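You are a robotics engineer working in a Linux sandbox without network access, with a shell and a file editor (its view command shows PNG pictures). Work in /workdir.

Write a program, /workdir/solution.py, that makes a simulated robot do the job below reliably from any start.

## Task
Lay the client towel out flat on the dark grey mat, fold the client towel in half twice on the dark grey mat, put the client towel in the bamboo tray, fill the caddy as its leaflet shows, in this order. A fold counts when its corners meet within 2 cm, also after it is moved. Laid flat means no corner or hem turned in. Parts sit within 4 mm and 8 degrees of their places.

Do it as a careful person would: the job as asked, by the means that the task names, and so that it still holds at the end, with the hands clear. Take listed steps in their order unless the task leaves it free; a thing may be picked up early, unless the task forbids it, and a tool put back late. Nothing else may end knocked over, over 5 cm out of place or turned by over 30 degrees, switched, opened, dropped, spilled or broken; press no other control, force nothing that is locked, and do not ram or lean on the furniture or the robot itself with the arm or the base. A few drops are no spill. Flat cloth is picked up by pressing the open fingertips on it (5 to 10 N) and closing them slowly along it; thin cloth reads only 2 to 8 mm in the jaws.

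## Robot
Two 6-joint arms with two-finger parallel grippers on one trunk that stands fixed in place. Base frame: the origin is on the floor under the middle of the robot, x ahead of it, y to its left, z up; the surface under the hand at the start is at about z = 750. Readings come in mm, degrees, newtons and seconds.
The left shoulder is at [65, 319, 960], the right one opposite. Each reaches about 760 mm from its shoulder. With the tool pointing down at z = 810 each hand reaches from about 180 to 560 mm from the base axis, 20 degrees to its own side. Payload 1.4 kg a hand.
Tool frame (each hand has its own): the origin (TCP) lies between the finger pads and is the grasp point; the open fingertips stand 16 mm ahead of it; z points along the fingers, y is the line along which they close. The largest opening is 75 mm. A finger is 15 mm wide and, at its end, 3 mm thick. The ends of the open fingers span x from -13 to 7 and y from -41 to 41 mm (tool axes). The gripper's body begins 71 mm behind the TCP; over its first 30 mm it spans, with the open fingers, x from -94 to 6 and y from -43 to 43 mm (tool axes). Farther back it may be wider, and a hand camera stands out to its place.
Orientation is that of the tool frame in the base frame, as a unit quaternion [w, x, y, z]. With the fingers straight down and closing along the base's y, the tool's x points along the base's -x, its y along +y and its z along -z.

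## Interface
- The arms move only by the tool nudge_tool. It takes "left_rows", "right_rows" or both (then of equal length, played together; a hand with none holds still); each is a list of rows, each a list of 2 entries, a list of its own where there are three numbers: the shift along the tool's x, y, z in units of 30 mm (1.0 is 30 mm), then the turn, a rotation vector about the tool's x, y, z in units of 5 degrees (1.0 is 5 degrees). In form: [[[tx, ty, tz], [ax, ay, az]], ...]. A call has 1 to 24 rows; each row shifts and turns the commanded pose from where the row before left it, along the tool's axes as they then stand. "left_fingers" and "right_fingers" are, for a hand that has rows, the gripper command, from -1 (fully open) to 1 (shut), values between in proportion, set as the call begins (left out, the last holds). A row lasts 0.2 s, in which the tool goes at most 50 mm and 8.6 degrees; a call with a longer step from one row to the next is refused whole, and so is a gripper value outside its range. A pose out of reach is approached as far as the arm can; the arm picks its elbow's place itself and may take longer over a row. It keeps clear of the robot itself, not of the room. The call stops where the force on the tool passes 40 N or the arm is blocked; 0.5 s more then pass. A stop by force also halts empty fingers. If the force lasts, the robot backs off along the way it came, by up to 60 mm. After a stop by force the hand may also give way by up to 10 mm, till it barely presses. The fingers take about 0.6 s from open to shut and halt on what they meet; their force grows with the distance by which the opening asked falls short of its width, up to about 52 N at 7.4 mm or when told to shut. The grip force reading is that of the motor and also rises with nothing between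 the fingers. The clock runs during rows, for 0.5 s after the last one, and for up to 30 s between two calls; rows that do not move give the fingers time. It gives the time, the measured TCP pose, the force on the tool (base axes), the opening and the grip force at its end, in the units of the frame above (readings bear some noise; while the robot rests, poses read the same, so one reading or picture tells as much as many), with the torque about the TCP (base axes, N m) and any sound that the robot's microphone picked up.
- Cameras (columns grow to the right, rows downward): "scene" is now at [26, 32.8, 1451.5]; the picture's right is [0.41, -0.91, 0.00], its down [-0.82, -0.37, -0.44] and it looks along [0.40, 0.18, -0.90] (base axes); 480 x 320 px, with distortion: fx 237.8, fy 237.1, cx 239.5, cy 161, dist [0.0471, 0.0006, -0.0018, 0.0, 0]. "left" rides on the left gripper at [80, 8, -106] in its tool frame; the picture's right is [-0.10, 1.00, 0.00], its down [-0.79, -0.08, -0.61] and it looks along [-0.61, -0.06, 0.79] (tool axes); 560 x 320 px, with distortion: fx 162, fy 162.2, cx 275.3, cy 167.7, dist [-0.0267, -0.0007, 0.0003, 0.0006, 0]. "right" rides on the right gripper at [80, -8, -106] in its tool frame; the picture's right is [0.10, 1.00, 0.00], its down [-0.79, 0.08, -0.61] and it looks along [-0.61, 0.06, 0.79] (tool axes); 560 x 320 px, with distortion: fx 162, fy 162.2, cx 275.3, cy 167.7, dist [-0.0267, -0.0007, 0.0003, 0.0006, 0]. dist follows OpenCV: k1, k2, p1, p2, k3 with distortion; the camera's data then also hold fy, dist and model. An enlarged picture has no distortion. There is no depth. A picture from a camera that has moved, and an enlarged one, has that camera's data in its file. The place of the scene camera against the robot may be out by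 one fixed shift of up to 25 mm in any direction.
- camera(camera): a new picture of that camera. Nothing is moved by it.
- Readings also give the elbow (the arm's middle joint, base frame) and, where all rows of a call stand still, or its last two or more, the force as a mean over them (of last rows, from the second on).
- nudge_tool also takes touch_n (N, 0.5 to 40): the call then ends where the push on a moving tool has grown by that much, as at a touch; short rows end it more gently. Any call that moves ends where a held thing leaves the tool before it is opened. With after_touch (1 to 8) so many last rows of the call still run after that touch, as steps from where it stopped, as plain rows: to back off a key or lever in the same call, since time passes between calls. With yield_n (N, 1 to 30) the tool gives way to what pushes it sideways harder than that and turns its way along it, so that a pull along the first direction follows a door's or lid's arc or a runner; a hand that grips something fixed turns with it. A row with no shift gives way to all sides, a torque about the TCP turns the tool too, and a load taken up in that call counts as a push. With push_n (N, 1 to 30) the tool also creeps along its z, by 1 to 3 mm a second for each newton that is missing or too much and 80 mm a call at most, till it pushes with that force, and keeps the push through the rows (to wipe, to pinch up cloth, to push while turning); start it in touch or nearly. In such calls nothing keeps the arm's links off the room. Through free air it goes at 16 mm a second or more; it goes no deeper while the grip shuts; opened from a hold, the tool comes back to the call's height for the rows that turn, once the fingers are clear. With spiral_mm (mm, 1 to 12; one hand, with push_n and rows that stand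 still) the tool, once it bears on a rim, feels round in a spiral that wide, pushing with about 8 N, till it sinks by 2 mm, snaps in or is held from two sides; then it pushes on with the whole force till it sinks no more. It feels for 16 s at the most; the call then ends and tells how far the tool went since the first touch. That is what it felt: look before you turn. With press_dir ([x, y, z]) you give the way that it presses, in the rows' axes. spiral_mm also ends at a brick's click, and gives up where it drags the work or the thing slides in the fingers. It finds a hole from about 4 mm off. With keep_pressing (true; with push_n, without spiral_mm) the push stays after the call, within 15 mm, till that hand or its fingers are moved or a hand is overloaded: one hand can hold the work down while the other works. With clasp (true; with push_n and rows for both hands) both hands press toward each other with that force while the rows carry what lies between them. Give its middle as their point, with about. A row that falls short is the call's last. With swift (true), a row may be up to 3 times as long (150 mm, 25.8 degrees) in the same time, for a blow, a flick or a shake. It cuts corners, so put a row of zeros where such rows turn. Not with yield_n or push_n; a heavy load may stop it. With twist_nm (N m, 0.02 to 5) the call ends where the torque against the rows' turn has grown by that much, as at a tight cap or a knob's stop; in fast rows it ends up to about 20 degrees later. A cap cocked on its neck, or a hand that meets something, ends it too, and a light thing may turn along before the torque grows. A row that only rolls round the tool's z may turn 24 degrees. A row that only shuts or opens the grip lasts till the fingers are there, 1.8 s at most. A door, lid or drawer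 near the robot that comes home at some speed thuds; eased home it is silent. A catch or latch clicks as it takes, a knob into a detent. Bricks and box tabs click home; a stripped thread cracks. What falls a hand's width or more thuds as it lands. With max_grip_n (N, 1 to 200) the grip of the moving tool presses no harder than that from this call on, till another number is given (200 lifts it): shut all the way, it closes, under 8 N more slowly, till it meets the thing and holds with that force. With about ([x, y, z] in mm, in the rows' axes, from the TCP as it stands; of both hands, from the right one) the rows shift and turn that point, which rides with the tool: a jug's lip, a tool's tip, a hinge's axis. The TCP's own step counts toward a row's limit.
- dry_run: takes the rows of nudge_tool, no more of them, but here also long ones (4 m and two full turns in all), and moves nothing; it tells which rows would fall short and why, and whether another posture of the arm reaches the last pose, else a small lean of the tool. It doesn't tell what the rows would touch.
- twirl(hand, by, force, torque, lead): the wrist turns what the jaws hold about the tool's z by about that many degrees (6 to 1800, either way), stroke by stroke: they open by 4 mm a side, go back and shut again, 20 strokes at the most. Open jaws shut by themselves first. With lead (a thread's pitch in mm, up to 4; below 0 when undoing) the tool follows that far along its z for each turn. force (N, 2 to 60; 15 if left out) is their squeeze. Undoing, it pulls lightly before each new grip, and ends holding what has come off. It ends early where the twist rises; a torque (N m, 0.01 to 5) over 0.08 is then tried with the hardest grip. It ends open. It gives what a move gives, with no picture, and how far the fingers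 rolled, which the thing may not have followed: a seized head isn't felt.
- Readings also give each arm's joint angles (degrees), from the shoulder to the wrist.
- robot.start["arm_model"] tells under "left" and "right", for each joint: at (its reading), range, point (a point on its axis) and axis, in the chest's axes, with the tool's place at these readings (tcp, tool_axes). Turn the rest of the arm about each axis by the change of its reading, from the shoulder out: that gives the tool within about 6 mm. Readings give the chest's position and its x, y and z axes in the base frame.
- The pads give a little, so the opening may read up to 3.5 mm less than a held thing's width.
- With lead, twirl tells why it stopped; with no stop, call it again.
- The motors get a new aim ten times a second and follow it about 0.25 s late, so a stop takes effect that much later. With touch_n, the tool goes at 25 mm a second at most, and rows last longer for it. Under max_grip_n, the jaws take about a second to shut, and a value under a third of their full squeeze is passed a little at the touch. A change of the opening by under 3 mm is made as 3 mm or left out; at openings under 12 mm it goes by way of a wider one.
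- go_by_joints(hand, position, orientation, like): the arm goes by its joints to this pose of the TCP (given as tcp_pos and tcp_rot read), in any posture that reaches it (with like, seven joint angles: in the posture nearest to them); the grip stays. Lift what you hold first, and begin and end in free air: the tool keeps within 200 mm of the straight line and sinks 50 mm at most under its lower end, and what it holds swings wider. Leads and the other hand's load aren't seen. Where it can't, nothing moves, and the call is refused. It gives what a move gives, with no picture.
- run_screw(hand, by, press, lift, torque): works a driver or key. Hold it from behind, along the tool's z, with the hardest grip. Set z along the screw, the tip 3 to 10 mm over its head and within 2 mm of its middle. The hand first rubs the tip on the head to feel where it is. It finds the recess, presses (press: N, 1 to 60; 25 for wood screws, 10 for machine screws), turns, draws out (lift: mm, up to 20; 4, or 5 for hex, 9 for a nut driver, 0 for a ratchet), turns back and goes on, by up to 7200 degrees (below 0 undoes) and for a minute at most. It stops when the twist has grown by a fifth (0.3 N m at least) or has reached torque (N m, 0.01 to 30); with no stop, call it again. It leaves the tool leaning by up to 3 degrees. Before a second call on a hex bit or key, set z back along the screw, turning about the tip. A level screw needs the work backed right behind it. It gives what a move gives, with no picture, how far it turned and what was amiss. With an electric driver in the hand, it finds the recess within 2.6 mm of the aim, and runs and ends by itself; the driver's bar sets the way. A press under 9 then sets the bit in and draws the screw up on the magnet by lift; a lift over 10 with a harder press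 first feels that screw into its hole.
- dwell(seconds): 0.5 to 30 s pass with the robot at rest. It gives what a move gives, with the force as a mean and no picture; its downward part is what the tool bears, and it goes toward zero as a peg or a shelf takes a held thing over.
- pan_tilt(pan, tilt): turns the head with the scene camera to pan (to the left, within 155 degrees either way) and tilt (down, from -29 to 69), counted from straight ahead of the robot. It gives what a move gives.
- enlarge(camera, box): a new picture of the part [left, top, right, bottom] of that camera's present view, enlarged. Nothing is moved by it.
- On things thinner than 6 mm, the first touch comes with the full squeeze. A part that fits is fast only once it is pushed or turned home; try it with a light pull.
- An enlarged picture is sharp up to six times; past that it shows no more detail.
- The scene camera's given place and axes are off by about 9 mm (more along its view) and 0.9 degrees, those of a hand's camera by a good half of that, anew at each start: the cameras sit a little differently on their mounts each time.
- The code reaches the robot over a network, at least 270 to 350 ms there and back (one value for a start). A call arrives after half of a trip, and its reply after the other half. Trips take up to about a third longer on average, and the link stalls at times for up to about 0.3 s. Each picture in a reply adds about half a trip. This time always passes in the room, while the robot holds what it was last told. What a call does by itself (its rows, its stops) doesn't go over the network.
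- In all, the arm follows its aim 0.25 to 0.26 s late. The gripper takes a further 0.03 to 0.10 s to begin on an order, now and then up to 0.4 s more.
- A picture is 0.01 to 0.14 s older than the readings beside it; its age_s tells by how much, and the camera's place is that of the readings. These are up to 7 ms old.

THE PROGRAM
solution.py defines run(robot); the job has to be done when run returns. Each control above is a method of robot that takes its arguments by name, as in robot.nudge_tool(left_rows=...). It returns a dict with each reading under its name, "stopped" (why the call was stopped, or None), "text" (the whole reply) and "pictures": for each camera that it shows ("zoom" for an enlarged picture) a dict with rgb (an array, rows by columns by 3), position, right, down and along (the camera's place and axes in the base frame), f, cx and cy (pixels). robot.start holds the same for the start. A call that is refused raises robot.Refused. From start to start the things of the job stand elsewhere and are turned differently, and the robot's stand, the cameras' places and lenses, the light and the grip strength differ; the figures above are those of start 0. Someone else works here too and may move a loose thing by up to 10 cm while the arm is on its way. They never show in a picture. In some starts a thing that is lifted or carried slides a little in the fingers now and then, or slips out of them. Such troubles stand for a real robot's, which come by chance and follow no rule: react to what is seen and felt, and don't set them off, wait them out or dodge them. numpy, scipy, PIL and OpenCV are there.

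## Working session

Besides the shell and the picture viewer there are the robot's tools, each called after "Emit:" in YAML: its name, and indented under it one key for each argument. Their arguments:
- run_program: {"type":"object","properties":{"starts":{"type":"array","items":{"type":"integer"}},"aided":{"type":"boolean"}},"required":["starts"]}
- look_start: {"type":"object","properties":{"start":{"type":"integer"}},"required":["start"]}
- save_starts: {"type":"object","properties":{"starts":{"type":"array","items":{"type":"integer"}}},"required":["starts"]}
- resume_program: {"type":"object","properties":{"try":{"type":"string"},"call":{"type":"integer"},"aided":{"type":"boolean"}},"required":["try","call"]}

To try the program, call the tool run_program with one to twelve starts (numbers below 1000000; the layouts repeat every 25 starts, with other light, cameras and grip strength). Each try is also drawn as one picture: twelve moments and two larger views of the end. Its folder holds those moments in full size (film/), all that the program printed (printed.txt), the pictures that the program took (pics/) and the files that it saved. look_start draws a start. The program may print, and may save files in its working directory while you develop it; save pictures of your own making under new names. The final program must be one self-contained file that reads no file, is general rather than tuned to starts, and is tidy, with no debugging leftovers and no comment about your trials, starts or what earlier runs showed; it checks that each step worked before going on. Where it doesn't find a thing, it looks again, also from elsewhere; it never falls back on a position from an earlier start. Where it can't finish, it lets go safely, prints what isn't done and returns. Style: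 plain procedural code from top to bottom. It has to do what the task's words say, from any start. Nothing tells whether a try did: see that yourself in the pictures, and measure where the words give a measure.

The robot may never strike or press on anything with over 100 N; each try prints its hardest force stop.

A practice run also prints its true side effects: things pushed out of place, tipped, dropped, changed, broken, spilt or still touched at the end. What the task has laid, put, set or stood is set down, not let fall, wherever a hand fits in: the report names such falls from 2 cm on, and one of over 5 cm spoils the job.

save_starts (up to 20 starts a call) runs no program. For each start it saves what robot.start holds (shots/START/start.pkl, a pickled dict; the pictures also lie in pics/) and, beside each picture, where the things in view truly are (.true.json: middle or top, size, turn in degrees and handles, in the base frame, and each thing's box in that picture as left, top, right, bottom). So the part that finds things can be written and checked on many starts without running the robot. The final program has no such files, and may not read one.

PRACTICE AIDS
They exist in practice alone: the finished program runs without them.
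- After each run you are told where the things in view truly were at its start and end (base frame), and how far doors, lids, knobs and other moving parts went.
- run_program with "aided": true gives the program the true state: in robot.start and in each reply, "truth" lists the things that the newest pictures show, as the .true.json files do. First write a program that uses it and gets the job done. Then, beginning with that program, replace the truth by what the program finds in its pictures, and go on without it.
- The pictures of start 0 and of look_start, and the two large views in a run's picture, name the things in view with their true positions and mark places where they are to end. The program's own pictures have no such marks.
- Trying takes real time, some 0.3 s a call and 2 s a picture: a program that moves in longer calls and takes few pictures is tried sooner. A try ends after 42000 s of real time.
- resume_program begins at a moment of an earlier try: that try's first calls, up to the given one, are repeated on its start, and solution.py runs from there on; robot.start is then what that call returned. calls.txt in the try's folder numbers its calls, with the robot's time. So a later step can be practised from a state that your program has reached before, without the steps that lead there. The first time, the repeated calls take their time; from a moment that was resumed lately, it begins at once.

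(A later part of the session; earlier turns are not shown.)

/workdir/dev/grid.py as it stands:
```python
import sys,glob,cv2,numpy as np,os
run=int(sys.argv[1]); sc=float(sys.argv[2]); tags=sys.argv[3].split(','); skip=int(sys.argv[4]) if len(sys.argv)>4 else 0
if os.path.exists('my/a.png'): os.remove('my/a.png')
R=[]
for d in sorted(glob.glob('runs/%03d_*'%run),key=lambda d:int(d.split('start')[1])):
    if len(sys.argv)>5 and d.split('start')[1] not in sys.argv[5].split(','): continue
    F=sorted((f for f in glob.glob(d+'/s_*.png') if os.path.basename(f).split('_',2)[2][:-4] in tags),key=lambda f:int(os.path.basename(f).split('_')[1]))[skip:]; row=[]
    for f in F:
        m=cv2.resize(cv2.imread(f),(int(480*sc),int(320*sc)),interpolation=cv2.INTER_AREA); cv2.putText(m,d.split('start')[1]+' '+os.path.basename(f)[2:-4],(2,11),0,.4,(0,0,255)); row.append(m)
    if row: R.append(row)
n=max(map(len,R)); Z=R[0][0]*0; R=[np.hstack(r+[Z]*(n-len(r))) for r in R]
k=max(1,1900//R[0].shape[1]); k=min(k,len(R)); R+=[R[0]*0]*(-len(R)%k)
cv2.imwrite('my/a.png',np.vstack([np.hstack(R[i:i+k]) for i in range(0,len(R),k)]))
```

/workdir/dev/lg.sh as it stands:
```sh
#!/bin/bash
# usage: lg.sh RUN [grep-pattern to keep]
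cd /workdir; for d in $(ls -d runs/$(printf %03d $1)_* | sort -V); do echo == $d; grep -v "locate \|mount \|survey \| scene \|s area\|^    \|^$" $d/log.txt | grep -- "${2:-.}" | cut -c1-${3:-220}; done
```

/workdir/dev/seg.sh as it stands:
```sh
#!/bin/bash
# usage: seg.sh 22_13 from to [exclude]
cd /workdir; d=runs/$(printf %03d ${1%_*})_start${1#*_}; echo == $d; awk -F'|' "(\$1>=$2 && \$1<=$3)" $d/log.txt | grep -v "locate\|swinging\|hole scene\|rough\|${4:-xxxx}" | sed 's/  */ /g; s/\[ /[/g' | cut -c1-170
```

Emit:
run_program:
  starts: [0,1,2,3,4,5,6,7,9,10,11,14]
  aided: true

```text
start 0: the program ran to its end; ended at 732 s after 332 calls; force stops 0; side effects: towel tray was pushed out of place; picture: runs/039_start0/film.png
truly, at the start (base frame, mm): client towel middle [377.0, 177.0, 774.0], its own corners [[275.0, 150.0, 753.0], [400.0, 201.0, 753.0], [509.0, 234.0, 753.0], [272.0, 138.0, 753.0]], 22% lying open; dark grey mat top [380.0, 250.0, 750.0], turned -90.0 degrees; bamboo tray top [395.0, -98.0, 754.0], turned -110.0 degrees; manicure caddy middle [445.0, 593.0, 770.0], turned -92.0 degrees; base coat bottle middle [262.0, 658.0, 797.0], turned 111.0 degrees; cherry polish bottle middle [396.0, 388.0, 789.0], turned 161.0 degrees; top coat bottle middle [210.0, 575.0, 797.0], turned -2.0 degrees; nail prep bottle middle [337.0, 662.0, 797.0], turned -92.0 degrees; small oil bottle middle [247.0, 441.0, 764.0], turned 179.0 degrees; hand cream tube middle [203.0, 621.0, 800.0], turned 87.0 degrees; nail dusting brush middle [205.0, 758.0, 765.0], turned -3.0 degrees; bamboo tray middle [395.0, -98.0, 760.0], turned -110.0 degrees; caddy board middle [345.0, 596.0, 754.0], turned -92.0 degrees
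truly, at the end (base frame, mm): client towel middle [318.0, 59.0, 776.0], its own corners [[265.0, -29.0, 753.0], [305.0, -26.0, 794.0], [267.0, -11.0, 792.0], [369.0, 19.0, 753.0]], 19% lying open; dark grey mat top [380.0, 250.0, 750.0], turned -90.0 degrees; bamboo tray top [375.0, -243.0, 754.0], turned -2.0 degrees; manicure caddy middle [445.0, 593.0, 770.0], turned -92.0 degrees; base coat bottle middle [262.0, 658.0, 797.0], turned 111.0 degrees; cherry polish bottle middle [301.0, 751.0, 789.0], turned -158.0 degrees; top coat bottle middle [210.0, 575.0, 797.0], turned -2.0 degrees; nail prep bottle middle [337.0, 662.0, 797.0], turned -92.0 degrees; small oil bottle middle [300.0, 560.0, 797.0], turned 2.0 degrees; hand cream tube middle [203.0, 621.0, 800.0], turned 87.0 degrees; nail dusting brush middle [205.0, 758.0, 765.0], turned -3.0 degrees; bamboo tray middle [375.0, -243.0, 760.0], turned -2.0 degrees; caddy board middle [345.0, 596.0, 754.0], turned -92.0 degrees

start 1: the program ran to its end; ended at 794 s after 341 calls; force stops 0; side effects: towel tray was pushed out of place; picture: runs/039_start1/film.png
truly, at the start (base frame, mm): client towel middle [330.0, 221.0, 779.0], its own corners [[244.0, 164.0, 753.0], [350.0, 249.0, 753.0], [447.0, 294.0, 753.0], [231.0, 186.0, 778.0]], 19% lying open; dark grey mat top [380.0, 250.0, 750.0], turned -90.0 degrees; bamboo tray top [374.0, -22.0, 754.0], turned -83.0 degrees; manicure caddy middle [504.0, 531.0, 770.0], turned 98.0 degrees; base coat bottle middle [237.0, 513.0, 797.0], turned -139.0 degrees; cherry polish bottle middle [340.0, 447.0, 764.0], turned 1.0 degrees; top coat bottle middle [315.0, 669.0, 797.0], turned -155.0 degrees; nail prep bottle middle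 [372.0, 688.0, 797.0], turned -40.0 degrees; small oil bottle middle [390.0, 607.0, 797.0], turned 10.0 degrees; hand cream tube middle [476.0, 748.0, 764.0], turned 175.0 degrees; nail dusting brush middle [223.0, 581.0, 796.0], turned 89.0 degrees; bamboo tray middle [374.0, -22.0, 760.0], turned -83.0 degrees; caddy board middle [373.0, 594.0, 754.0], turned -91.0 degrees
truly, at the end (base frame, mm): client towel middle [323.0, 104.0, 775.0], its own corners [[311.0, 38.0, 774.0], [314.0, 21.0, 796.0], [334.0, 18.0, 777.0], [327.0, 38.0, 778.0]], 17% lying open; dark grey mat top [380.0, 250.0, 750.0], turned -90.0 degrees; bamboo tray top [365.0, -216.0, 754.0], turned -4.0 degrees; manicure caddy middle [504.0, 531.0, 770.0], turned 98.0 degrees; base coat bottle middle [237.0, 513.0, 797.0], turned -139.0 degrees; cherry polish bottle middle [302.0, 577.0, 797.0], turned 110.0 degrees; top coat bottle middle [315.0, 669.0, 797.0], turned -155.0 degrees; nail prep bottle middle [372.0, 688.0, 797.0], turned -40.0 degrees; small oil bottle middle [390.0, 607.0, 797.0], turned 10.0 degrees; hand cream tube middle [476.0, 748.0, 764.0], turned 175.0 degrees; nail dusting brush middle [223.0, 581.0, 796.0], turned 89.0 degrees; bamboo tray middle [365.0, -216.0, 760.0], turned -4.0 degrees; caddy board middle [373.0, 594.0, 754.0], turned -91.0 degrees

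start 2: the program ran to its end; ended at 1645 s after 703 calls; force stops 0; side effects: towel tray was pushed out of place; picture: runs/039_start2/film.png
truly, at the start (base frame, mm): client towel middle [301.0, 206.0, 777.0], its own corners [[217.0, 144.0, 753.0], [319.0, 231.0, 753.0], [426.0, 284.0, 753.0], [197.0, 161.0, 789.0]], 18% lying open; dark grey mat top [380.0, 250.0, 750.0], turned -90.0 degrees; bamboo tray top [343.0, -44.0, 754.0], turned -68.0 degrees; manicure caddy middle [478.0, 656.0, 770.0], turned 115.0 degrees; base coat bottle middle [214.0, 502.0, 797.0], turned -3.0 degrees; cherry polish bottle middle [376.0, 439.0, 764.0], turned -178.0 degrees; top coat bottle middle [304.0, 450.0, 764.0], turned 179.0 degrees; nail prep bottle middle [279.0, 636.0, 797.0], turned 87.0 degrees; small oil bottle middle [355.0, 544.0, 797.0], turned -83.0 degrees; hand cream tube middle [200.0, 583.0, 800.0], turned -15.0 degrees; nail dusting brush middle [293.0, 692.0, 796.0], turned -105.0 degrees; bamboo tray middle [343.0, -44.0, 760.0], turned -68.0 degrees; caddy board middle [355.0, 600.0, 754.0], turned -90.0 degrees
truly, at the end (base frame, mm): client towel middle [377.0, 83.0, 774.0], its own corners [[462.0, 34.0, 753.0], [319.0, -18.0, 753.0], [309.0, -11.0, 772.0], [389.0, 45.0, 754.0]], 20% lying open; dark grey mat top [380.0, 250.0, 750.0], turned -90.0 degrees; bamboo tray top [382.0, -244.0, 754.0], turned -3.0 degrees; manicure caddy middle [478.0, 656.0, 770.0], turned 115.0 degrees; base coat bottle middle [214.0, 502.0, 797.0], turned -3.0 degrees; cherry polish bottle middle [362.0, 638.0, 797.0], turned -29.0 degrees; top coat bottle middle [266.0, 559.0, 797.0], turned 83.0 degrees; nail prep bottle middle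 [279.0, 636.0, 797.0], turned 87.0 degrees; small oil bottle middle [355.0, 544.0, 797.0], turned -83.0 degrees; hand cream tube middle [200.0, 583.0, 800.0], turned -15.0 degrees; nail dusting brush middle [293.0, 692.0, 796.0], turned -105.0 degrees; bamboo tray middle [382.0, -244.0, 760.0], turned -3.0 degrees; caddy board middle [355.0, 600.0, 754.0], turned -90.0 degrees
Looking again, because a move was stopped: stopped in row 4 (left hand): the held thing left the tool; the commanded pose is now the measured one

start 3: the program ran to its end; ended at 1776 s after 781 calls; force stops 0; side effects: towel tray was pushed out of place; picture: runs/039_start3/film.png
truly, at the start (base frame, mm): client towel middle [380.0, 206.0, 779.0], its own corners [[274.0, 199.0, 753.0], [409.0, 216.0, 753.0], [523.0, 185.0, 757.0], [282.0, 225.0, 776.0]], 18% lying open; dark grey mat top [380.0, 300.0, 750.0], turned -90.0 degrees; bamboo tray top [389.0, -30.0, 754.0], turned -74.0 degrees; manicure caddy middle [467.0, 676.0, 770.0], turned -7.0 degrees; base coat bottle middle [225.0, 639.0, 797.0], turned -178.0 degrees; cherry polish bottle middle [230.0, 710.0, 797.0], turned 80.0 degrees; top coat bottle middle [495.0, 565.0, 797.0], turned 56.0 degrees; nail prep bottle middle [276.0, 674.0, 797.0], turned 4.0 degrees; small oil bottle middle [335.0, 741.0, 797.0], turned -8.0 degrees; hand cream tube middle [223.0, 583.0, 800.0], turned 49.0 degrees; nail dusting brush middle [451.0, 509.0, 765.0], turned 9.0 degrees; bamboo tray middle [389.0, -30.0, 760.0], turned -74.0 degrees; caddy board middle [347.0, 648.0, 754.0], turned -88.0 degrees
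truly, at the end (base frame, mm): client towel middle [316.0, 77.0, 775.0], its own corners [[296.0, 40.0, 784.0], [311.0, -11.0, 767.0], [320.0, -9.0, 760.0], [316.0, 10.0, 767.0]], 18% lying open; dark grey mat top [380.0, 300.0, 750.0], turned -90.0 degrees; bamboo tray top [429.0, -396.0, 754.0], turned 13.0 degrees; manicure caddy middle [467.0, 676.0, 770.0], turned -7.0 degrees; base coat bottle middle [225.0, 640.0, 797.0], turned -178.0 degrees; cherry polish bottle middle [230.0, 710.0, 797.0], turned 80.0 degrees; top coat bottle middle [495.0, 565.0, 797.0], turned 56.0 degrees; nail prep bottle middle [276.0, 674.0, 797.0], turned 4.0 degrees; small oil bottle middle [335.0, 742.0, 797.0], turned -8.0 degrees; hand cream tube middle [223.0, 584.0, 800.0], turned 49.0 degrees; nail dusting brush middle [315.0, 609.0, 796.0], turned 176.0 degrees; bamboo tray middle [429.0, -396.0, 760.0], turned 13.0 degrees; caddy board middle [347.0, 648.0, 754.0], turned -88.0 degrees

start 4: the program ran to its end; ended at 1188 s after 531 calls; force stops 1, the hardest at 100 N; side effects: towel tray was pushed out of place; picture: runs/039_start4/film.png
truly, at the start (base frame, mm): client towel middle [319.0, 228.0, 779.0], its own corners [[242.0, 159.0, 753.0], [334.0, 259.0, 753.0], [432.0, 321.0, 753.0], [229.0, 172.0, 777.0]], 18% lying open; dark grey mat top [380.0, 250.0, 750.0], turned -90.0 degrees; bamboo tray top [374.0, -112.0, 754.0], turned -88.0 degrees; manicure caddy middle [493.0, 626.0, 770.0], turned -67.0 degrees; base coat bottle middle [222.0, 637.0, 797.0], turned 147.0 degrees; cherry polish bottle middle [213.0, 505.0, 797.0], turned -81.0 degrees; top coat bottle middle [290.0, 663.0, 797.0], turned -84.0 degrees;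 nail prep bottle middle [373.0, 436.0, 764.0], turned 2.0 degrees; small oil bottle middle [286.0, 445.0, 764.0], turned -177.0 degrees; hand cream tube middle [281.0, 611.0, 800.0], turned 135.0 degrees; nail dusting brush middle [357.0, 659.0, 796.0], turned 129.0 degrees; bamboo tray middle [374.0, -112.0, 760.0], turned -88.0 degrees; caddy board middle [355.0, 600.0, 754.0], turned -90.0 degrees
truly, at the end (base frame, mm): client towel middle [315.0, 53.0, 776.0], its own corners [[307.0, -19.0, 765.0], [228.0, 53.0, 765.0], [286.0, -37.0, 766.0], [299.0, -30.0, 764.0]], 19% lying open; dark grey mat top [380.0, 250.0, 750.0], turned -90.0 degrees; bamboo tray top [384.0, -257.0, 754.0], turned -3.0 degrees; manicure caddy middle [493.0, 626.0, 770.0], turned -67.0 degrees; base coat bottle middle [222.0, 637.0, 797.0], turned 147.0 degrees; cherry polish bottle middle [213.0, 505.0, 797.0], turned -81.0 degrees; top coat bottle middle [290.0, 663.0, 797.0], turned -84.0 degrees; nail prep bottle middle [206.0, 754.0, 789.0], turned 116.0 degrees; small oil bottle middle [370.0, 562.0, 797.0], turned 12.0 degrees; hand cream tube middle [281.0, 611.0, 800.0], turned 135.0 degrees; nail dusting brush middle [357.0, 659.0, 796.0], turned 129.0 degrees; bamboo tray middle [384.0, -257.0, 760.0], turned -3.0 degrees; caddy board middle [355.0, 600.0, 754.0], turned -90.0 degrees
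Looking again, because a move was stopped: stopped in row 10 (left hand): the force on the tool passed its limit at 100 N (the readings are from after the stop); the commanded pose is now the measured one

start 5: the program ran to its end; ended at 1136 s after 490 calls; force stops 0; side effects: towel tray was pushed out of place; client towel is still touched; picture: runs/039_start5/film.png
truly, at the start (base frame, mm): client towel middle [281.0, 161.0, 780.0], its own corners [[181.0, 144.0, 753.0], [311.0, 174.0, 753.0], [417.0, 168.0, 753.0], [174.0, 161.0, 792.0]], 18% lying open; dark grey mat top [380.0, 250.0, 750.0], turned -90.0 degrees; bamboo tray top [340.0, -19.0, 754.0], turned -80.0 degrees; manicure caddy middle [464.0, 684.0, 770.0], turned 7.0 degrees; base coat bottle middle [264.0, 700.0, 797.0], turned -6.0 degrees; cherry polish bottle middle [479.0, 529.0, 797.0], turned -80.0 degrees; top coat bottle middle [207.0, 574.0, 797.0], turned -41.0 degrees; nail prep bottle middle [428.0, 533.0, 797.0], turned -52.0 degrees; small oil bottle middle [353.0, 568.0, 797.0], turned -30.0 degrees; hand cream tube middle [200.0, 675.0, 800.0], turned 124.0 degrees; nail dusting brush middle [263.0, 515.0, 796.0], turned -93.0 degrees; bamboo tray middle [340.0, -19.0, 760.0], turned -80.0 degrees; caddy board middle [338.0, 603.0, 754.0], turned -94.0 degrees
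truly, at the end (base frame, mm): client towel middle [409.0, 240.0, 902.0], its own corners [[406.0, 401.0, 1024.0], [442.0, 60.0, 997.0], [430.0, 59.0, 754.0], [431.0, 438.0, 804.0]], 18% lying open; dark grey mat top [380.0, 250.0, 750.0], turned -90.0 degrees; bamboo tray top [380.0, -224.0, 754.0], turned -4.0 degrees; manicure caddy middle [464.0, 684.0, 770.0], turned 7.0 degrees; base coat bottle middle [264.0, 700.0, 797.0], turned -6.0 degrees; cherry polish bottle middle [479.0, 529.0, 797.0], turned -80.0 degrees; top coat bottle middle [207.0, 574.0, 797.0], turned -41.0 degrees; nail prep bottle middle [428.0, 533.0, 797.0], turned -52.0 degrees; small oil bottle middle [353.0, 568.0, 797.0], turned -30.0 degrees; hand cream tube middle [200.0, 675.0, 800.0], turned 124.0 degrees; nail dusting brush middle [263.0, 515.0, 796.0], turned -93.0 degrees; caddy board middle [338.0, 603.0, 754.0], turned -94.0 degrees; bamboo tray middle [380.0, -224.0, 760.0], turned -4.0 degrees; caddy leaflet middle [732.0, 526.0, 883.0], turned -91.0 degrees

start 6: the program ran to its end; ended at 697 s after 320 calls; force stops 1, the hardest at 44 N; side effects: towel tray was pushed out of place; picture: runs/039_start6/film.png
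truly, at the start (base frame, mm): client towel middle [346.0, 183.0, 778.0], its own corners [[265.0, 123.0, 753.0], [366.0, 211.0, 753.0], [467.0, 256.0, 753.0], [254.0, 138.0, 772.0]], 18% lying open; dark grey mat top [380.0, 250.0, 750.0], turned -90.0 degrees; bamboo tray top [316.0, -20.0, 754.0], turned -91.0 degrees; manicure caddy middle [458.0, 583.0, 770.0], turned -90.0 degrees; base coat bottle middle [248.0, 661.0, 797.0], turned -70.0 degrees; cherry polish bottle middle [301.0, 739.0, 764.0], turned -179.0 degrees; top coat bottle middle [304.0, 535.0, 797.0], turned 19.0 degrees; nail prep bottle middle [361.0, 665.0, 797.0], turned 158.0 degrees; small oil bottle middle [202.0, 504.0, 797.0], turned 48.0 degrees; hand cream tube middle [370.0, 526.0, 800.0], turned 1.0 degrees; nail dusting brush middle [348.0, 582.0, 796.0], turned -90.0 degrees; bamboo tray middle [316.0, -20.0, 760.0], turned -91.0 degrees; caddy board middle [358.0, 582.0, 754.0], turned -90.0 degrees
truly, at the end (base frame, mm): client towel middle [382.0, -217.0, 769.0], its own corners [[317.0, -305.0, 760.0], [322.0, -320.0, 758.0], [323.0, -304.0, 777.0], [329.0, -307.0, 757.0]], 25% lying open; dark grey mat top [380.0, 250.0, 750.0], turned -90.0 degrees; bamboo tray top [382.0, -382.0, 754.0], turned -2.0 degrees; manicure caddy middle [458.0, 583.0, 770.0], turned -90.0 degrees; base coat bottle middle [248.0, 661.0, 797.0], turned -70.0 degrees; cherry polish bottle middle [301.0, 739.0, 764.0], turned -179.0 degrees; top coat bottle middle [304.0, 535.0, 797.0], turned 19.0 degrees; nail prep bottle middle [361.0, 665.0, 797.0], turned 158.0 degrees; small oil bottle middle [202.0, 504.0, 797.0], turned 48.0 degrees; hand cream tube middle [370.0, 526.0, 800.0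], turned 1.0 degrees; nail dusting brush middle [348.0, 582.0, 796.0], turned -90.0 degrees; bamboo tray middle [382.0, -382.0, 760.0], turned -2.0 degrees; caddy board middle [358.0, 582.0, 754.0], turned -90.0 degrees
Looking again, because a move was stopped: stopped in row 2 (right hand): the force on the tool passed its limit at 44 N (the readings are from after the stop); the commanded pose is now the measured one

start 7: the program ran to its end; ended at 1616 s after 697 calls; force stops 0; side effects: towel tray was pushed out of place; picture: runs/039_start7/film.png
truly, at the start (base frame, mm): client towel middle [303.0, 175.0, 779.0], its own corners [[186.0, 153.0, 753.0], [329.0, 190.0, 753.0], [443.0, 201.0, 753.0], [196.0, 166.0, 789.0]], 19% lying open; dark grey mat top [380.0, 250.0, 750.0], turned -90.0 degrees; bamboo tray top [349.0, -90.0, 754.0], turned -85.0 degrees; manicure caddy middle [488.0, 588.0, 770.0], turned -97.0 degrees; base coat bottle middle [385.0, 559.0, 797.0], turned 157.0 degrees; cherry polish bottle middle [313.0, 498.0, 797.0], turned 143.0 degrees; top coat bottle middle [311.0, 659.0, 797.0], turned -167.0 degrees; nail prep bottle middle [299.0, 568.0, 797.0], turned 167.0 degrees; small oil bottle middle [228.0, 609.0, 797.0], turned -3.0 degrees; hand cream tube middle [379.0, 512.0, 800.0], turned 168.0 degrees; nail dusting brush middle [385.0, 728.0, 765.0], turned -1.0 degrees; bamboo tray middle [349.0, -90.0, 760.0], turned -85.0 degrees; caddy board middle [383.0, 586.0, 754.0], turned -96.0 degrees
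truly, at the end (base frame, mm): client towel middle [350.0, 181.0, 757.0], its own corners [[278.0, -58.0, 758.0], [492.0, 255.0, 759.0], [270.0, 422.0, 754.0], [483.0, 103.0, 753.0]], 57% lying open; dark grey mat top [380.0, 250.0, 750.0], turned -90.0 degrees; bamboo tray top [373.0, -223.0, 754.0], turned -2.0 degrees; manicure caddy middle [488.0, 588.0, 770.0], turned -97.0 degrees; base coat bottle middle [385.0, 560.0, 797.0], turned 157.0 degrees; cherry polish bottle middle [373.0, 407.0, 764.0], turned 98.0 degrees; top coat bottle middle [311.0, 659.0, 797.0], turned -167.0 degrees; nail prep bottle middle [299.0, 568.0, 797.0], turned 167.0 degrees; small oil bottle middle [228.0, 609.0, 797.0], turned -3.0 degrees; hand cream tube middle [379.0, 512.0, 800.0], turned 168.0 degrees; nail dusting brush middle [385.0, 728.0, 765.0], turned -1.0 degrees; bamboo tray middle [373.0, -223.0, 760.0], turned -2.0 degrees; caddy board middle [383.0, 586.0, 754.0], turned -96.0 degrees
Looking again, because the towel does not lie flat

start 9: the program ran to its end; ended at 1556 s after 661 calls; force stops 0; side effects: towel tray was pushed out of place; picture: runs/039_start9/film.png
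truly, at the start (base frame, mm): client towel middle [300.0, 162.0, 778.0], its own corners [[223.0, 94.0, 753.0], [318.0, 191.0, 753.0], [424.0, 236.0, 753.0], [208.0, 112.0, 773.0]], 18% lying open; dark grey mat top [380.0, 150.0, 750.0], turned -90.0 degrees; bamboo tray top [333.0, -106.0, 754.0], turned -94.0 degrees; manicure caddy middle [488.0, 493.0, 770.0], turned -94.0 degrees; base coat bottle middle [348.0, 523.0, 797.0], turned 9.0 degrees; cherry polish bottle middle [383.0, 418.0, 797.0], turned -44.0 degrees; top coat bottle middle [337.0, 591.0, 797.0], turned 151.0 degrees; nail prep bottle middle [389.0, 588.0, 797.0], turned 160.0 degrees; small oil bottle middle [270.0, 578.0, 797.0], turned 111.0 degrees; hand cream tube middle [313.0, 426.0, 800.0], turned 48.0 degrees; nail dusting brush middle [241.0, 522.0, 796.0], turned 92.0 degrees; bamboo tray middle [333.0, -106.0, 760.0], turned -94.0 degrees; caddy board middle [388.0, 501.0, 754.0], turned -94.0 degrees
truly, at the end (base frame, mm): client towel middle [385.0, 130.0, 755.0], its own corners [[526.0, 322.0, 768.0], [527.0, -56.0, 760.0], [236.0, -66.0, 753.0], [269.0, 324.0, 768.0]], 92% lying open; dark grey mat top [380.0, 150.0, 750.0], turned -90.0 degrees; bamboo tray top [378.0, -318.0, 754.0], turned -3.0 degrees; manicure caddy middle [488.0, 493.0, 770.0], turned -94.0 degrees; base coat bottle middle [348.0, 523.0, 797.0], turned 9.0 degrees; cherry polish bottle middle [383.0, 418.0, 797.0], turned -44.0 degrees; top coat bottle middle [337.0, 591.0, 797.0], turned 151.0 degrees; nail prep bottle middle [389.0, 588.0, 797.0], turned 160.0 degrees; small oil bottle middle [270.0, 578.0, 797.0], turned 111.0 degrees; hand cream tube middle [313.0, 426.0, 800.0], turned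 48.0 degrees; nail dusting brush middle [241.0, 522.0, 796.0], turned 92.0 degrees; bamboo tray middle [378.0, -318.0, 760.0], turned -3.0 degrees; caddy board middle [388.0, 501.0, 754.0], turned -94.0 degrees
Looking again, because the right hand has no hold on the towel
Looking again, because the towel does not lie flat

start 10: the program ran to its end; ended at 1213 s after 543 calls; force stops 0; side effects: towel tray was pushed out of place; picture: runs/039_start10/film.png
truly, at the start (base frame, mm): client towel middle [309.0, 183.0, 777.0], its own corners [[229.0, 120.0, 753.0], [328.0, 210.0, 753.0], [427.0, 261.0, 753.0], [213.0, 136.0, 775.0]], 17% lying open; dark grey mat top [380.0, 250.0, 750.0], turned -90.0 degrees; bamboo tray top [398.0, -73.0, 754.0], turned -110.0 degrees; manicure caddy middle [461.0, 533.0, 770.0], turned 87.0 degrees; base coat bottle middle [217.0, 643.0, 797.0], turned 117.0 degrees; cherry polish bottle middle [458.0, 716.0, 764.0], turned -9.0 degrees; top coat bottle middle [214.0, 496.0, 797.0], turned -59.0 degrees; nail prep bottle middle [261.0, 566.0, 797.0], turned -73.0 degrees; small oil bottle middle [307.0, 670.0, 797.0], turned -111.0 degrees; hand cream tube middle [204.0, 586.0, 800.0], turned 97.0 degrees; nail dusting brush middle [361.0, 507.0, 796.0], turned -178.0 degrees; bamboo tray middle [398.0, -73.0, 760.0], turned -110.0 degrees; caddy board middle [359.0, 577.0, 754.0], turned -97.0 degrees
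truly, at the end (base frame, mm): client towel middle [308.0, 83.0, 773.0], its own corners [[279.0, 1.0, 754.0], [329.0, -9.0, 755.0], [306.0, -8.0, 770.0], [424.0, 123.0, 754.0]], 21% lying open; dark grey mat top [380.0, 250.0, 750.0], turned -90.0 degrees; bamboo tray top [386.0, -243.0, 754.0], turned -2.0 degrees; manicure caddy middle [461.0, 533.0, 770.0], turned 87.0 degrees; base coat bottle middle [217.0, 643.0, 797.0], turned 117.0 degrees; cherry polish bottle middle [458.0, 716.0, 764.0], turned -9.0 degrees; top coat bottle middle [214.0, 496.0, 797.0], turned -59.0 degrees; nail prep bottle middle [261.0, 566.0, 797.0], turned -73.0 degrees; small oil bottle middle [307.0, 670.0, 797.0], turned -111.0 degrees; hand cream tube middle [204.0, 586.0, 800.0], turned 97.0 degrees; nail dusting brush middle [361.0, 507.0, 796.0], turned -178.0 degrees; bamboo tray middle [386.0, -243.0, 760.0], turned -2.0 degrees; caddy board middle [359.0, 577.0, 754.0], turned -97.0 degrees

start 11: the program ran to its end; ended at 1599 s after 677 calls; force stops 0; side effects: towel tray was pushed out of place; picture: runs/039_start11/film.png
truly, at the start (base frame, mm): client towel middle [336.0, 267.0, 773.0], its own corners [[235.0, 224.0, 753.0], [353.0, 299.0, 753.0], [475.0, 340.0, 753.0], [238.0, 235.0, 786.0]], 25% lying open; dark grey mat top [380.0, 300.0, 750.0], turned -90.0 degrees; bamboo tray top [380.0, -50.0, 754.0], turned -101.0 degrees; manicure caddy middle [470.0, 637.0, 770.0], turned 109.0 degrees; base coat bottle middle [207.0, 730.0, 797.0], turned -1.0 degrees; cherry polish bottle middle [318.0, 572.0, 797.0], turned -24.0 degrees; top coat bottle middle [244.0, 645.0, 797.0], turned 171.0 degrees; nail prep bottle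 middle [287.0, 755.0, 797.0], turned 123.0 degrees; small oil bottle middle [329.0, 659.0, 797.0], turned -130.0 degrees; hand cream tube middle [268.0, 699.0, 800.0], turned 28.0 degrees; nail dusting brush middle [360.0, 739.0, 796.0], turned -169.0 degrees; bamboo tray middle [380.0, -50.0, 760.0], turned -101.0 degrees; caddy board middle [376.0, 678.0, 754.0], turned -81.0 degrees
truly, at the end (base frame, mm): client towel middle [356.0, 195.0, 758.0], its own corners [[286.0, -42.0, 772.0], [489.0, 281.0, 753.0], [257.0, 428.0, 757.0], [470.0, 114.0, 753.0]], 55% lying open; dark grey mat top [380.0, 300.0, 750.0], turned -90.0 degrees; bamboo tray top [387.0, -208.0, 754.0], turned -3.0 degrees; manicure caddy middle [470.0, 637.0, 770.0], turned 109.0 degrees; base coat bottle middle [207.0, 730.0, 797.0], turned -1.0 degrees; cherry polish bottle middle [318.0, 572.0, 797.0], turned -24.0 degrees; top coat bottle middle [244.0, 645.0, 797.0], turned 171.0 degrees; nail prep bottle middle [287.0, 755.0, 797.0], turned 123.0 degrees; small oil bottle middle [329.0, 659.0, 797.0], turned -130.0 degrees; hand cream tube middle [268.0, 699.0, 800.0], turned 28.0 degrees; nail dusting brush middle [360.0, 739.0, 796.0], turned -169.0 degrees; bamboo tray middle [387.0, -208.0, 760.0], turned -3.0 degrees; caddy board middle [376.0, 678.0, 754.0], turned -81.0 degrees
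Looking again, because the towel does not lie flat

start 14: the program ran to its end; ended at 1925 s after 826 calls; force stops 0; side effects: towel tray was pushed out of place; picture: runs/039_start14/film.png
truly, at the start (base frame, mm): client towel middle [292.0, 234.0, 778.0], its own corners [[223.0, 158.0, 753.0], [306.0, 264.0, 753.0], [402.0, 325.0, 753.0], [206.0, 173.0, 775.0]], 18% lying open; dark grey mat top [380.0, 300.0, 750.0], turned -90.0 degrees; bamboo tray top [384.0, -39.0, 754.0], turned -118.0 degrees; manicure caddy middle [455.0, 650.0, 770.0], turned -90.0 degrees; base coat bottle middle [224.0, 488.0, 764.0], turned 0.0 degrees; cherry polish bottle middle [287.0, 572.0, 797.0], turned 179.0 degrees; top coat bottle middle [225.0, 688.0, 797.0], turned 82.0 degrees; nail prep bottle middle [347.0, 562.0, 797.0], turned -108.0 degrees; small oil bottle middle [363.0, 645.0, 797.0], turned 28.0 degrees; hand cream tube middle [220.0, 637.0, 800.0], turned -129.0 degrees; nail dusting brush middle [290.0, 625.0, 796.0], turned -48.0 degrees; bamboo tray middle [384.0, -39.0, 760.0], turned -118.0 degrees; caddy board middle [355.0, 650.0, 754.0], turned -90.0 degrees
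truly, at the end (base frame, mm): client towel middle [358.0, 98.0, 768.0], its own corners [[281.0, 8.0, 767.0], [410.0, 72.0, 753.0], [425.0, 56.0, 753.0], [298.0, 1.0, 762.0]], 24% lying open; dark grey mat top [380.0, 300.0, 750.0], turned -90.0 degrees; bamboo tray top [372.0, -211.0, 754.0], turned -5.0 degrees; manicure caddy middle [455.0, 650.0, 770.0], turned -90.0 degrees; base coat bottle middle [298.0, 793.0, 789.0], turned 134.0 degrees; cherry polish bottle middle [288.0, 572.0, 797.0], turned 172.0 degrees; top coat bottle middle [225.0, 688.0, 797.0], turned 82.0 degrees; nail prep bottle middle [347.0, 562.0, 797.0], turned -108.0 degrees; small oil bottle middle [363.0, 645.0, 797.0], turned 28.0 degrees; hand cream tube middle [220.0, 637.0, 800.0], turned -129.0 degrees; nail dusting brush middle [290.0, 625.0, 796.0], turned -48.0 degrees; bamboo tray middle [372.0, -211.0, 760.0], turned -5.0 degrees; caddy board middle [355.0, 650.0, 754.0], turned -90.0 degrees
Looking again, because the left hand has no hold on the towel
Looking again, because the left hand has no hold on the towel
```

```bash
cd /workdir; dev/lg.sh 39 "PARAMS\|GAPS\|TROUBLE\|MID\|Error" 150 | sed 's/  */ /g; s/\[ /[/g; s/\. / /g; s/\.\]/]/g'; python3 dev/grid.py 39 0.25 state
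```

```text
== runs/039_start0
131|306s PARAMS {'skew': 0, 'hang': 0, 'aside': 55}
212|494s MID [421.2 36.8 415.8 422.3] [6.7 1.3 -0.7 1.8]
247|568s GAPS fold1 [318 49 753] [-12 -3] [-7 -8] [-1 389] z [3 6 8 4] max 392.0
257|589s GAPS f2pinched [313 64 753] [-11 -3] [-6 -5] [8 368] z [3 6 8 3] max 371.0
265|604s GAPS f2laid [314 66 753] [-12 -2] [-8 -2] [2 110] z [3 6 31 27] max 113.0
274|618s GAPS fold2 [313 69 753] [-11 -3] [-3 -14] [-4 6] z [3 7 15 22] max 14.0
295|656s GAPS cpinched [325 95 757] [-4 -15] [3 -15] [-7 -1] z [7 5 20 45] max 16.0
302|671s GAPS carried [349 -294 758] [-3 -18] [3 -14] [-5 -5] z [8 7 22 48] max 19.0
310|680s GAPS tray [353 -313 757] [-11 -15] [5 -12] [-7 -15] z [7 7 8 31] max 27.0
== runs/039_start1
112|276s PARAMS {'skew': -8, 'hang': 0, 'aside': 55}
225|554s MID [345.9 11.9 344.4 401.7] [-9.7 1.4 -2.9 1.8]
260|634s GAPS fold1 [276 17 753] [6 5] [-5 4] [-7 384] z [3 11 11 4] max 388.0
269|656s GAPS f2pinched [272 38 753] [6 3] [-4 9] [5 342] z [3 10 19 8] max 351.0
276|669s GAPS f2laid [275 37 753] [5 3] [-4 8] [9 88] z [3 10 41 31] max 96.0
285|683s GAPS fold2 [275 37 753] [5 3] [-7 -20] [13 9] z [3 9 14 21] max 21.0
305|720s GAPS cpinched [290 50 753] [5 2] [2 -15] [6 9] z [3 18 13 46] max 15.0
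312|735s GAPS carried [292 -289 757] [11 -7] [-4 -10] [17 -5] z [7 24 20 55] max 20.0
320|743s GAPS tray [292 -289 757] [4 -19] [-4 -3] [6 -23] z [7 12 7 38] max 26.0
== runs/039_start2
139|336s PARAMS {'skew': 0, 'hang': 1, 'aside': 68}
419|1011s TROUBLE a move was stopped: stopped in row 4 (left hand): the held thing left the tool; the commanded pose is now the measured one
586|1398s MID [389.1 36.5 368.7 427 ] [4.1 1 -1.3 1.5]
620|1474s GAPS fold1 [288 49 753] [-19 1] [-8 -5] [-24 387] z [3 3 9 3] max 388.0
630|1497s GAPS f2pinched [284 66 753] [-18 2] [16 13] [-7 362] z [3 3 25 20] max 375.0
637|1510s GAPS f2laid [285 63 753] [-17 2] [16 14] [-8 107] z [3 3 41 32] max 122.0
645|1523s GAPS fold2 [289 48 753] [-18 1] [-10 -20] [-3 15] z [3 4 14 22] max 22.0
666|1562s GAPS cpinched [293 67 753] [-16 5] [2 -21] [-11 18] z [3 3 12 43] max 21.0
674|1583s GAPS carried [320 -308 758] [-20 8] [-1 -21] [-16 26] z [8 7 17 47] max 31.0
682|1592s GAPS tray [320 -332 758] [-24 7] [2 -19] [-22 16] z [8 7 14 26] max 27.0
== runs/039_start3
132|295s PARAMS {'skew': -8, 'hang': 0, 'aside': 55}
664|1543s MID [403.1 89.2 398 475.9] [1.4 0.2 -0.9 1.2]
699|1616s GAPS fold1 [296 91 753] [-12 0] [-7 -1] [-4 390] z [3 11 11 3] max 390.0
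708|1637s GAPS f2pinched [290 114 753] [-11 0] [15 17] [5 352] z [3 10 8 3] max 370.0
715|1650s GAPS f2laid [290 115 753] [-12 0] [16 18] [-4 98] z [3 10 30 26] max 118.0
723|1663s GAPS fold2 [290 115 753] [-12 0] [-2 -14] [-7 8] z [3 8 13 20] max 14.0
744|1702s GAPS cpinched [306 144 753] [-12 0] [-0 -4] [-8 -3] z [3 7 12 31] max 12.0
751|1717s GAPS carried [326 -266 770] [-7 -10] [-6 -3] [2 -10] z [20 35 39 58] max 14.0
759|1726s GAPS tray [327 -265 772] [-12 -35] [-1 -4] [-13 -40] z [22 7 8 20] max 46.0
== runs/039_start4
83|184s TROUBLE a move was stopped: stopped in row 10 (left hand): the force on the tool passed its limit at 100 N (the readings are from after the st
223|516s PARAMS {'skew': -8, 'hang': 1, 'aside': 68}
414|955s MID [420.8 46.5 407.8 432.9] [2.8 1 -1.7 0.9]
449|1026s GAPS fold1 [314 64 753] [-14 -1] [-11 -2] [-15 381] z [3 4 8 3] max 382.0
459|1048s GAPS f2pinched [314 77 753] [-14 -2] [5 4] [-12 367] z [3 5 10 4] max 373.0
467|1062s GAPS f2laid [319 72 753] [-14 -2] [-1 -2] [-5 118] z [3 5 38 30] max 120.0
475|1075s GAPS fold2 [320 72 753] [-15 -1] [0 -117] [-5 112] z [3 6 15 33] max 117.0
494|1109s GAPS cpinched [327 85 753] [-12 -5] [5 -89] [-3 89] z [3 7 16 28] max 94.0
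502|1130s GAPS carried [338 -247 757] [0 -48] [-6 -92] [20 36] z [7 7 23 34] max 92.0
510|1138s GAPS tray [340 -249 757] [-5 -36] [-8 -106] [8 41] z [7 7 7 34] max 106.0
== runs/039_start5
82|181s PARAMS {'skew': -8, 'hang': 0, 'aside': 55}
== runs/039_start6
79|169s PARAMS {'skew': 0, 'hang': 0, 'aside': 55}
228|516s MID [388.9 26.2 400.9 417 ] [-7.1 -2.3 3.4 -0.5]
264|590s GAPS fold1 [335 38 753] [-15 3] [-8 1] [-8 391] z [3 7 14 3] max 392.0
274|612s GAPS f2pinched [327 59 753] [-14 3] [0 19] [2 335] z [3 7 8 8] max 354.0
281|626s GAPS f2laid [328 59 753] [-14 3] [2 21] [-1 79] z [3 7 29 30] max 100.0
289|638s GAPS fold2 [328 59 753] [-14 3] [-5 -23] [-6 13] z [3 9 11 27] max 24.0
311|677s GAPS cpinched [337 68 753] [-9 0] [9 -29] [-12 22] z [3 10 8 45] max 30.0
314|689s TROUBLE a move was stopped: stopped in row 2 (right hand): the force on the tool passed its limit at 44 N (the readings are from after the st
== runs/039_start7
75|151s PARAMS {'skew': -8, 'hang': 0, 'aside': 55}
687|1597s TROUBLE the towel does not lie flat
== runs/039_start9
77|176s PARAMS {'skew': -8, 'hang': 1, 'aside': 68}
392|916s TROUBLE the right hand has no hold on the towel
650|1533s TROUBLE the towel does not lie flat
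== runs/039_start10
79|166s PARAMS {'skew': -8, 'hang': 1, 'aside': 68}
427|978s MID [377.7 43 377 429.4] [-1.3 1.9 -2.8 1.7]
461|1050s GAPS fold1 [318 37 753] [-16 2] [-14 3] [-8 390] z [3 5 5 4] max 394.0
471|1072s GAPS f2pinched [313 60 753] [-16 3] [20 17] [12 356] z [3 6 29 3] max 374.0
478|1085s GAPS f2laid [315 57 753] [-16 2] [3 16] [15 105] z [3 5 44 24] max 123.0
486|1097s GAPS fold2 [315 57 753] [-16 2] [-13 -26] [10 22] z [3 7 15 22] max 33.0
506|1134s GAPS cpinched [320 74 753] [-9 -1] [-9 -41] [10 40] z [3 16 15 61] max 45.0
514|1153s GAPS carried [391 -107 768] [-65 -198] [-11 -44] [-38 -165] z [18 10 13 70] max 215.0
522|1162s GAPS tray [390 -100 757] [-69 -182] [-11 -18] [-47 -207] z [7 7 8 28] max 232.0
== runs/039_start11
75|182s PARAMS {'skew': 0, 'hang': 1, 'aside': 55}
667|1580s TROUBLE the towel does not lie flat
== runs/039_start14
151|368s PARAMS {'skew': 0, 'hang': 1, 'aside': 68}
289|691s TROUBLE the left hand has no hold on the towel
582|1388s TROUBLE the left hand has no hold on the towel
709|1682s MID [404 58.9 402.8 447.5] [0.5 0.6 -2.4 1.1]
743|1754s GAPS fold1 [306 70 753] [-11 -1] [-7 -2] [-7 389] z [3 7 7 3] max 390.0
753|1777s GAPS f2pinched [302 86 753] [-10 -1] [-1 5] [26 377] z [3 7 8 3] max 384.0
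760|1790s GAPS f2laid [301 89 753] [-11 -0] [1 -4] [11 121] z [3 7 41 28] max 123.0
768|1804s GAPS fold2 [301 89 753] [-11 -0] [0 -14] [-8 8] z [3 8 14 20] max 14.0
789|1843s GAPS cpinched [310 114 753] [-5 -9] [-1 -13] [4 -3] z [3 20 21 39] max 16.0
797|1864s GAPS carried [322 -299 766] [0 -8] [-8 -13] [18 -5] z [16 41 36 51] max 21.0
805|1873s GAPS tray [329 -323 757] [-10 -3] [-3 -13] [3 -2] z [7 13 17 25] max 16.0
```

View /workdir/my/a.png

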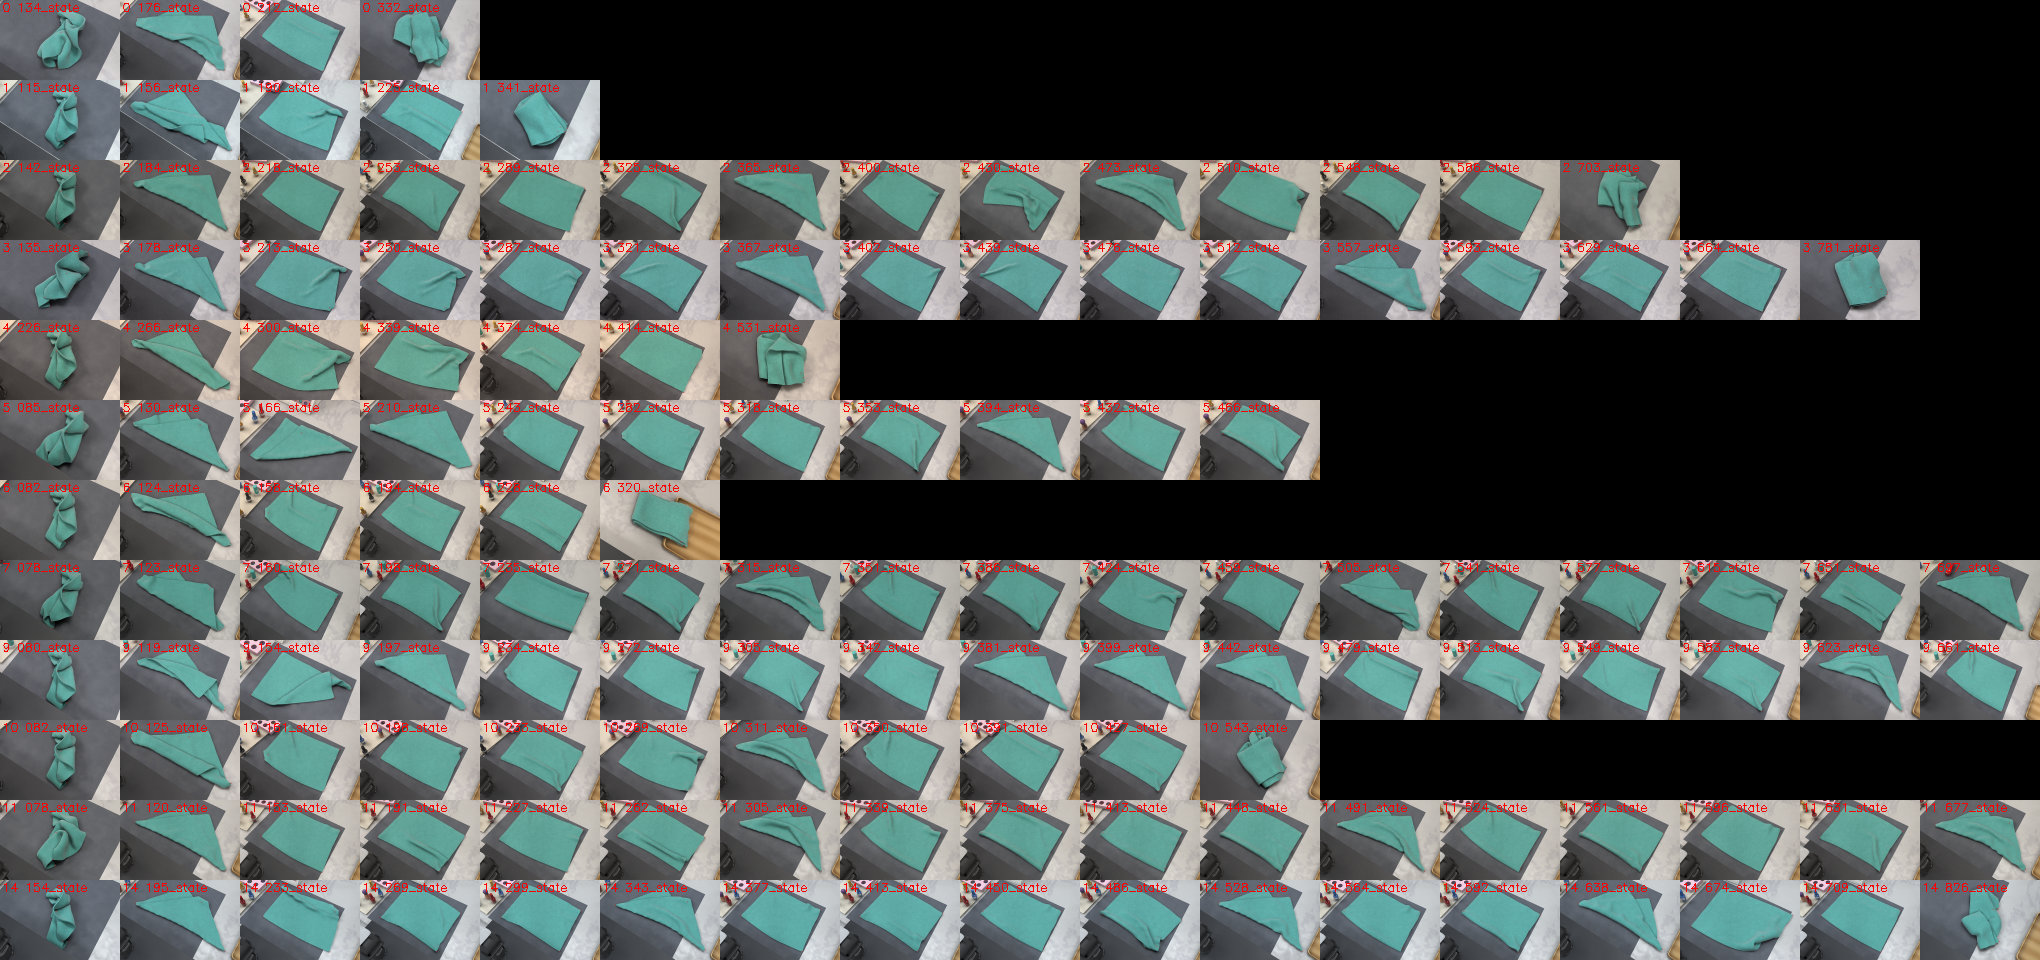

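```bash
cd /workdir && python3 - <<'E'
import re,glob
for d in sorted(glob.glob('runs/039_*'),key=lambda d:int(d.split('start')[1])):
    L=open(d+'/log.txt').read().split('\n'); out=[]
    for i,l in enumerate(L):
        if 'TOWEL state' in l: op=re.search(r'open (\S+) top (\S+)',l).groups(); zs=max(c[2] for c in eval(re.search(r'\[\[.*\]\]',l).group(0)))
        if 'FLAT?' in l and float(op[0])>0.85:
            m=re.search(r'\] \[(.*?)\] \[(.*?)\] (\S+) (\S+)',l); s=[int(float(x)) for x in m.group(1).split()]
            out.append('%s:%s/%d %s %s d%d e%d'%(l.split('|')[0],op[0][1:],float(op[1])-750,','.join(str(a-b) for a,b in zip(s,[288,392]*2)),''.join(x.strip()[0] for x in m.group(2).split(',')),float(m.group(3)),float(m.group(4))))
    if d[-2:] in ('t2','t3','t7','11','14'): print(d[-2:],' | '.join(out))
E
tail -12 runs/039_start5/log.txt | cut -c1-200; dev/seg.sh 39_4 66 84; python3 dev/grid.py 39 0.66 state 2 11; python3 - <<'E'
import cv2,numpy as np
m=cv2.imread('/workdir/my/a.png'); w=316; T=[m[:,i*w:(i+1)*w] for i in (0,1,2,3,5,6,7,8,10,11,12,13)]
cv2.imwrite('/workdir/my/a.png',np.vstack([np.hstack(T[i:i+4]) for i in (0,4,8)]))
E
```

```text
t2 218:.96/15 -9,-11,-1,2 TTTT d15 e-12 | 253:.97/15 -4,4,6,-12 TTTT d19 e-14 | 289:.97/13 -14,-12,8,3 TTTT d14 e15 | 400:.92/24 -17,-2,-35,3 TTTT d17 e-22 | 586:.99/9 -8,-2,7,-1 TTTT d12 e-2
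t3 213:.91/31 -34,-17,-2,-16 FFTT d26 e-3 | 250:.91/28 -55,-10,-3,-16 FTTT d31 e-21 | 287:.95/20 -33,-12,-4,2 TTTT d19 e-18 | 321:.95/16 -4,3,-3,-10 TTTT d19 e-8 | 402:.95/18 8,-16,-1,5 TFTT d15 e-2 | 439:.93/18 -4,4,-12,-7 TTTF d21 e-13 | 476:.97/12 -1,-19,1,5 TTTT d14 e-1 | 512:.95/17 -12,3,-2,-11 TTTT d16 e-10 | 593:.93/17 -9,-23,-2,4 TTTT d15 e-12 | 629:.95/18 -15,5,3,-9 TTTT d15 e-16 | 664:.97/13 0,-17,8,6 TTTT d11 e-7
t7 386:.87/23 -13,4,-36,-16 TTTT d18 e-11 | 424:.89/29 -58,-11,7,-2 TTTT d26 e0 | 459:.94/14 -6,5,6,-27 TTTT d17 e-5 | 541:.9/23 -6,-10,-30,3 TTFT d22 e-24 | 577:.92/26 -14,4,5,-31 FTTT d18 e-11 | 615:.87/36 -70,-12,9,3 TTTT d19 e8 | 651:.87/23 -46,4,2,-11 TTTT d14 e9
11 153:.95/19 -1,-7,4,2 TTFT d18 e0 | 191:.91/22 -30,4,-3,-13 TTTT d12 e-1 | 227:.96/22 -13,-2,6,3 TTFT d16 e2 | 262:.89/34 -46,5,0,-4 TTTT d9 e8 | 413:.9/14 -23,-9,-17,8 TTTT d15 e-9 | 524:.87/23 -15,-8,-50,7 TTTT d17 e-23 | 561:.86/21 -25,5,-32,-10 TTTT d13 e-3 | 596:.97/19 8,-34,7,4 TTTT d15 e-6 | 631:.93/21 -9,1,-1,-15 FTTT d22 e-18
14 233:.86/29 -38,-7,-40,3 TFFT d28 e26 | 269:.94/18 -14,2,7,-23 TTTT d21 e-16 | 299:.96/12 -6,-4,4,-8 TTTT d18 e-18 | 377:.95/23 -5,-18,-9,4 TTTT d19 e-5 | 413:.94/18 -10,3,2,-13 TTTT d17 e-2 | 450:.91/14 -15,-20,-15,7 TTTT d15 e-4 | 564:.9/22 -16,-17,-23,7 TTTT d18 e-17 | 592:.88/22 -24,2,-20,-3 TTTT d6 e-4 | 674:.89/38 -29,-7,-5,-74 FTFT d28 e7 | 709:.97/11 0,-13,6,6 TTTT d12 e-3
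    return move({hand: shifted(S["goal"][hand], by) for hand in hands}, **options)
  File "solution.py", line 631, in move
    reply = act("nudge_tool", **arguments)
  File "solution.py", line 549, in act
    reply = getattr(S["robot"], control)(**arguments)
           ~~~~~~~~~~~~^^
Refused: row 1 steps farther than a row can; nothing moved

== runs/039_start4
68|149s sighted oil 0.62 [296.5 471.2 775.7] tilt 72.3 yaw -87 | err [0.5 -0.8 11.7] 90
68|149s plan oil 29 50 [-86.6 -1.3 22.3] [380. 587. 758.] [0. 0. 1.] [40. 38.3 32.1]
70|156s come [-2.2 0.6 0.4] 
72|161s grip oil [-86.6 -1.3 22.3] [-1.4 1.7 1. 0.3 -0.2 0.4] w 27.4
78|173s held [6.4 -0.7 -10.9 0.1 30.2 -0.3] w 27.4
78|173s held oil 0.48 [326.8 544.2 914.3] tilt 30.8 yaw 39 | err [-4.2 -3.8 3.3] 19
82|180s held [-0.3 0.1 0.4 -0. 0.1 0.2] w 27.4
82|180s held oil 0.64 [416.9 164.1 915.2] tilt 30.5 yaw 8 | err [-6.1 -1.9 1.2] 19
83|184s STOP stopped in row 10 (left hand): the force on the tool passed its limit at 100 N (the readings are from after the stop); the commanded pose is now the measured
83|184s TROUBLE a move was stopped: stopped in row 10 (left hand): the force on the tool passed its limit at 100 N (the readings are from after the stop); the commanded p
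```

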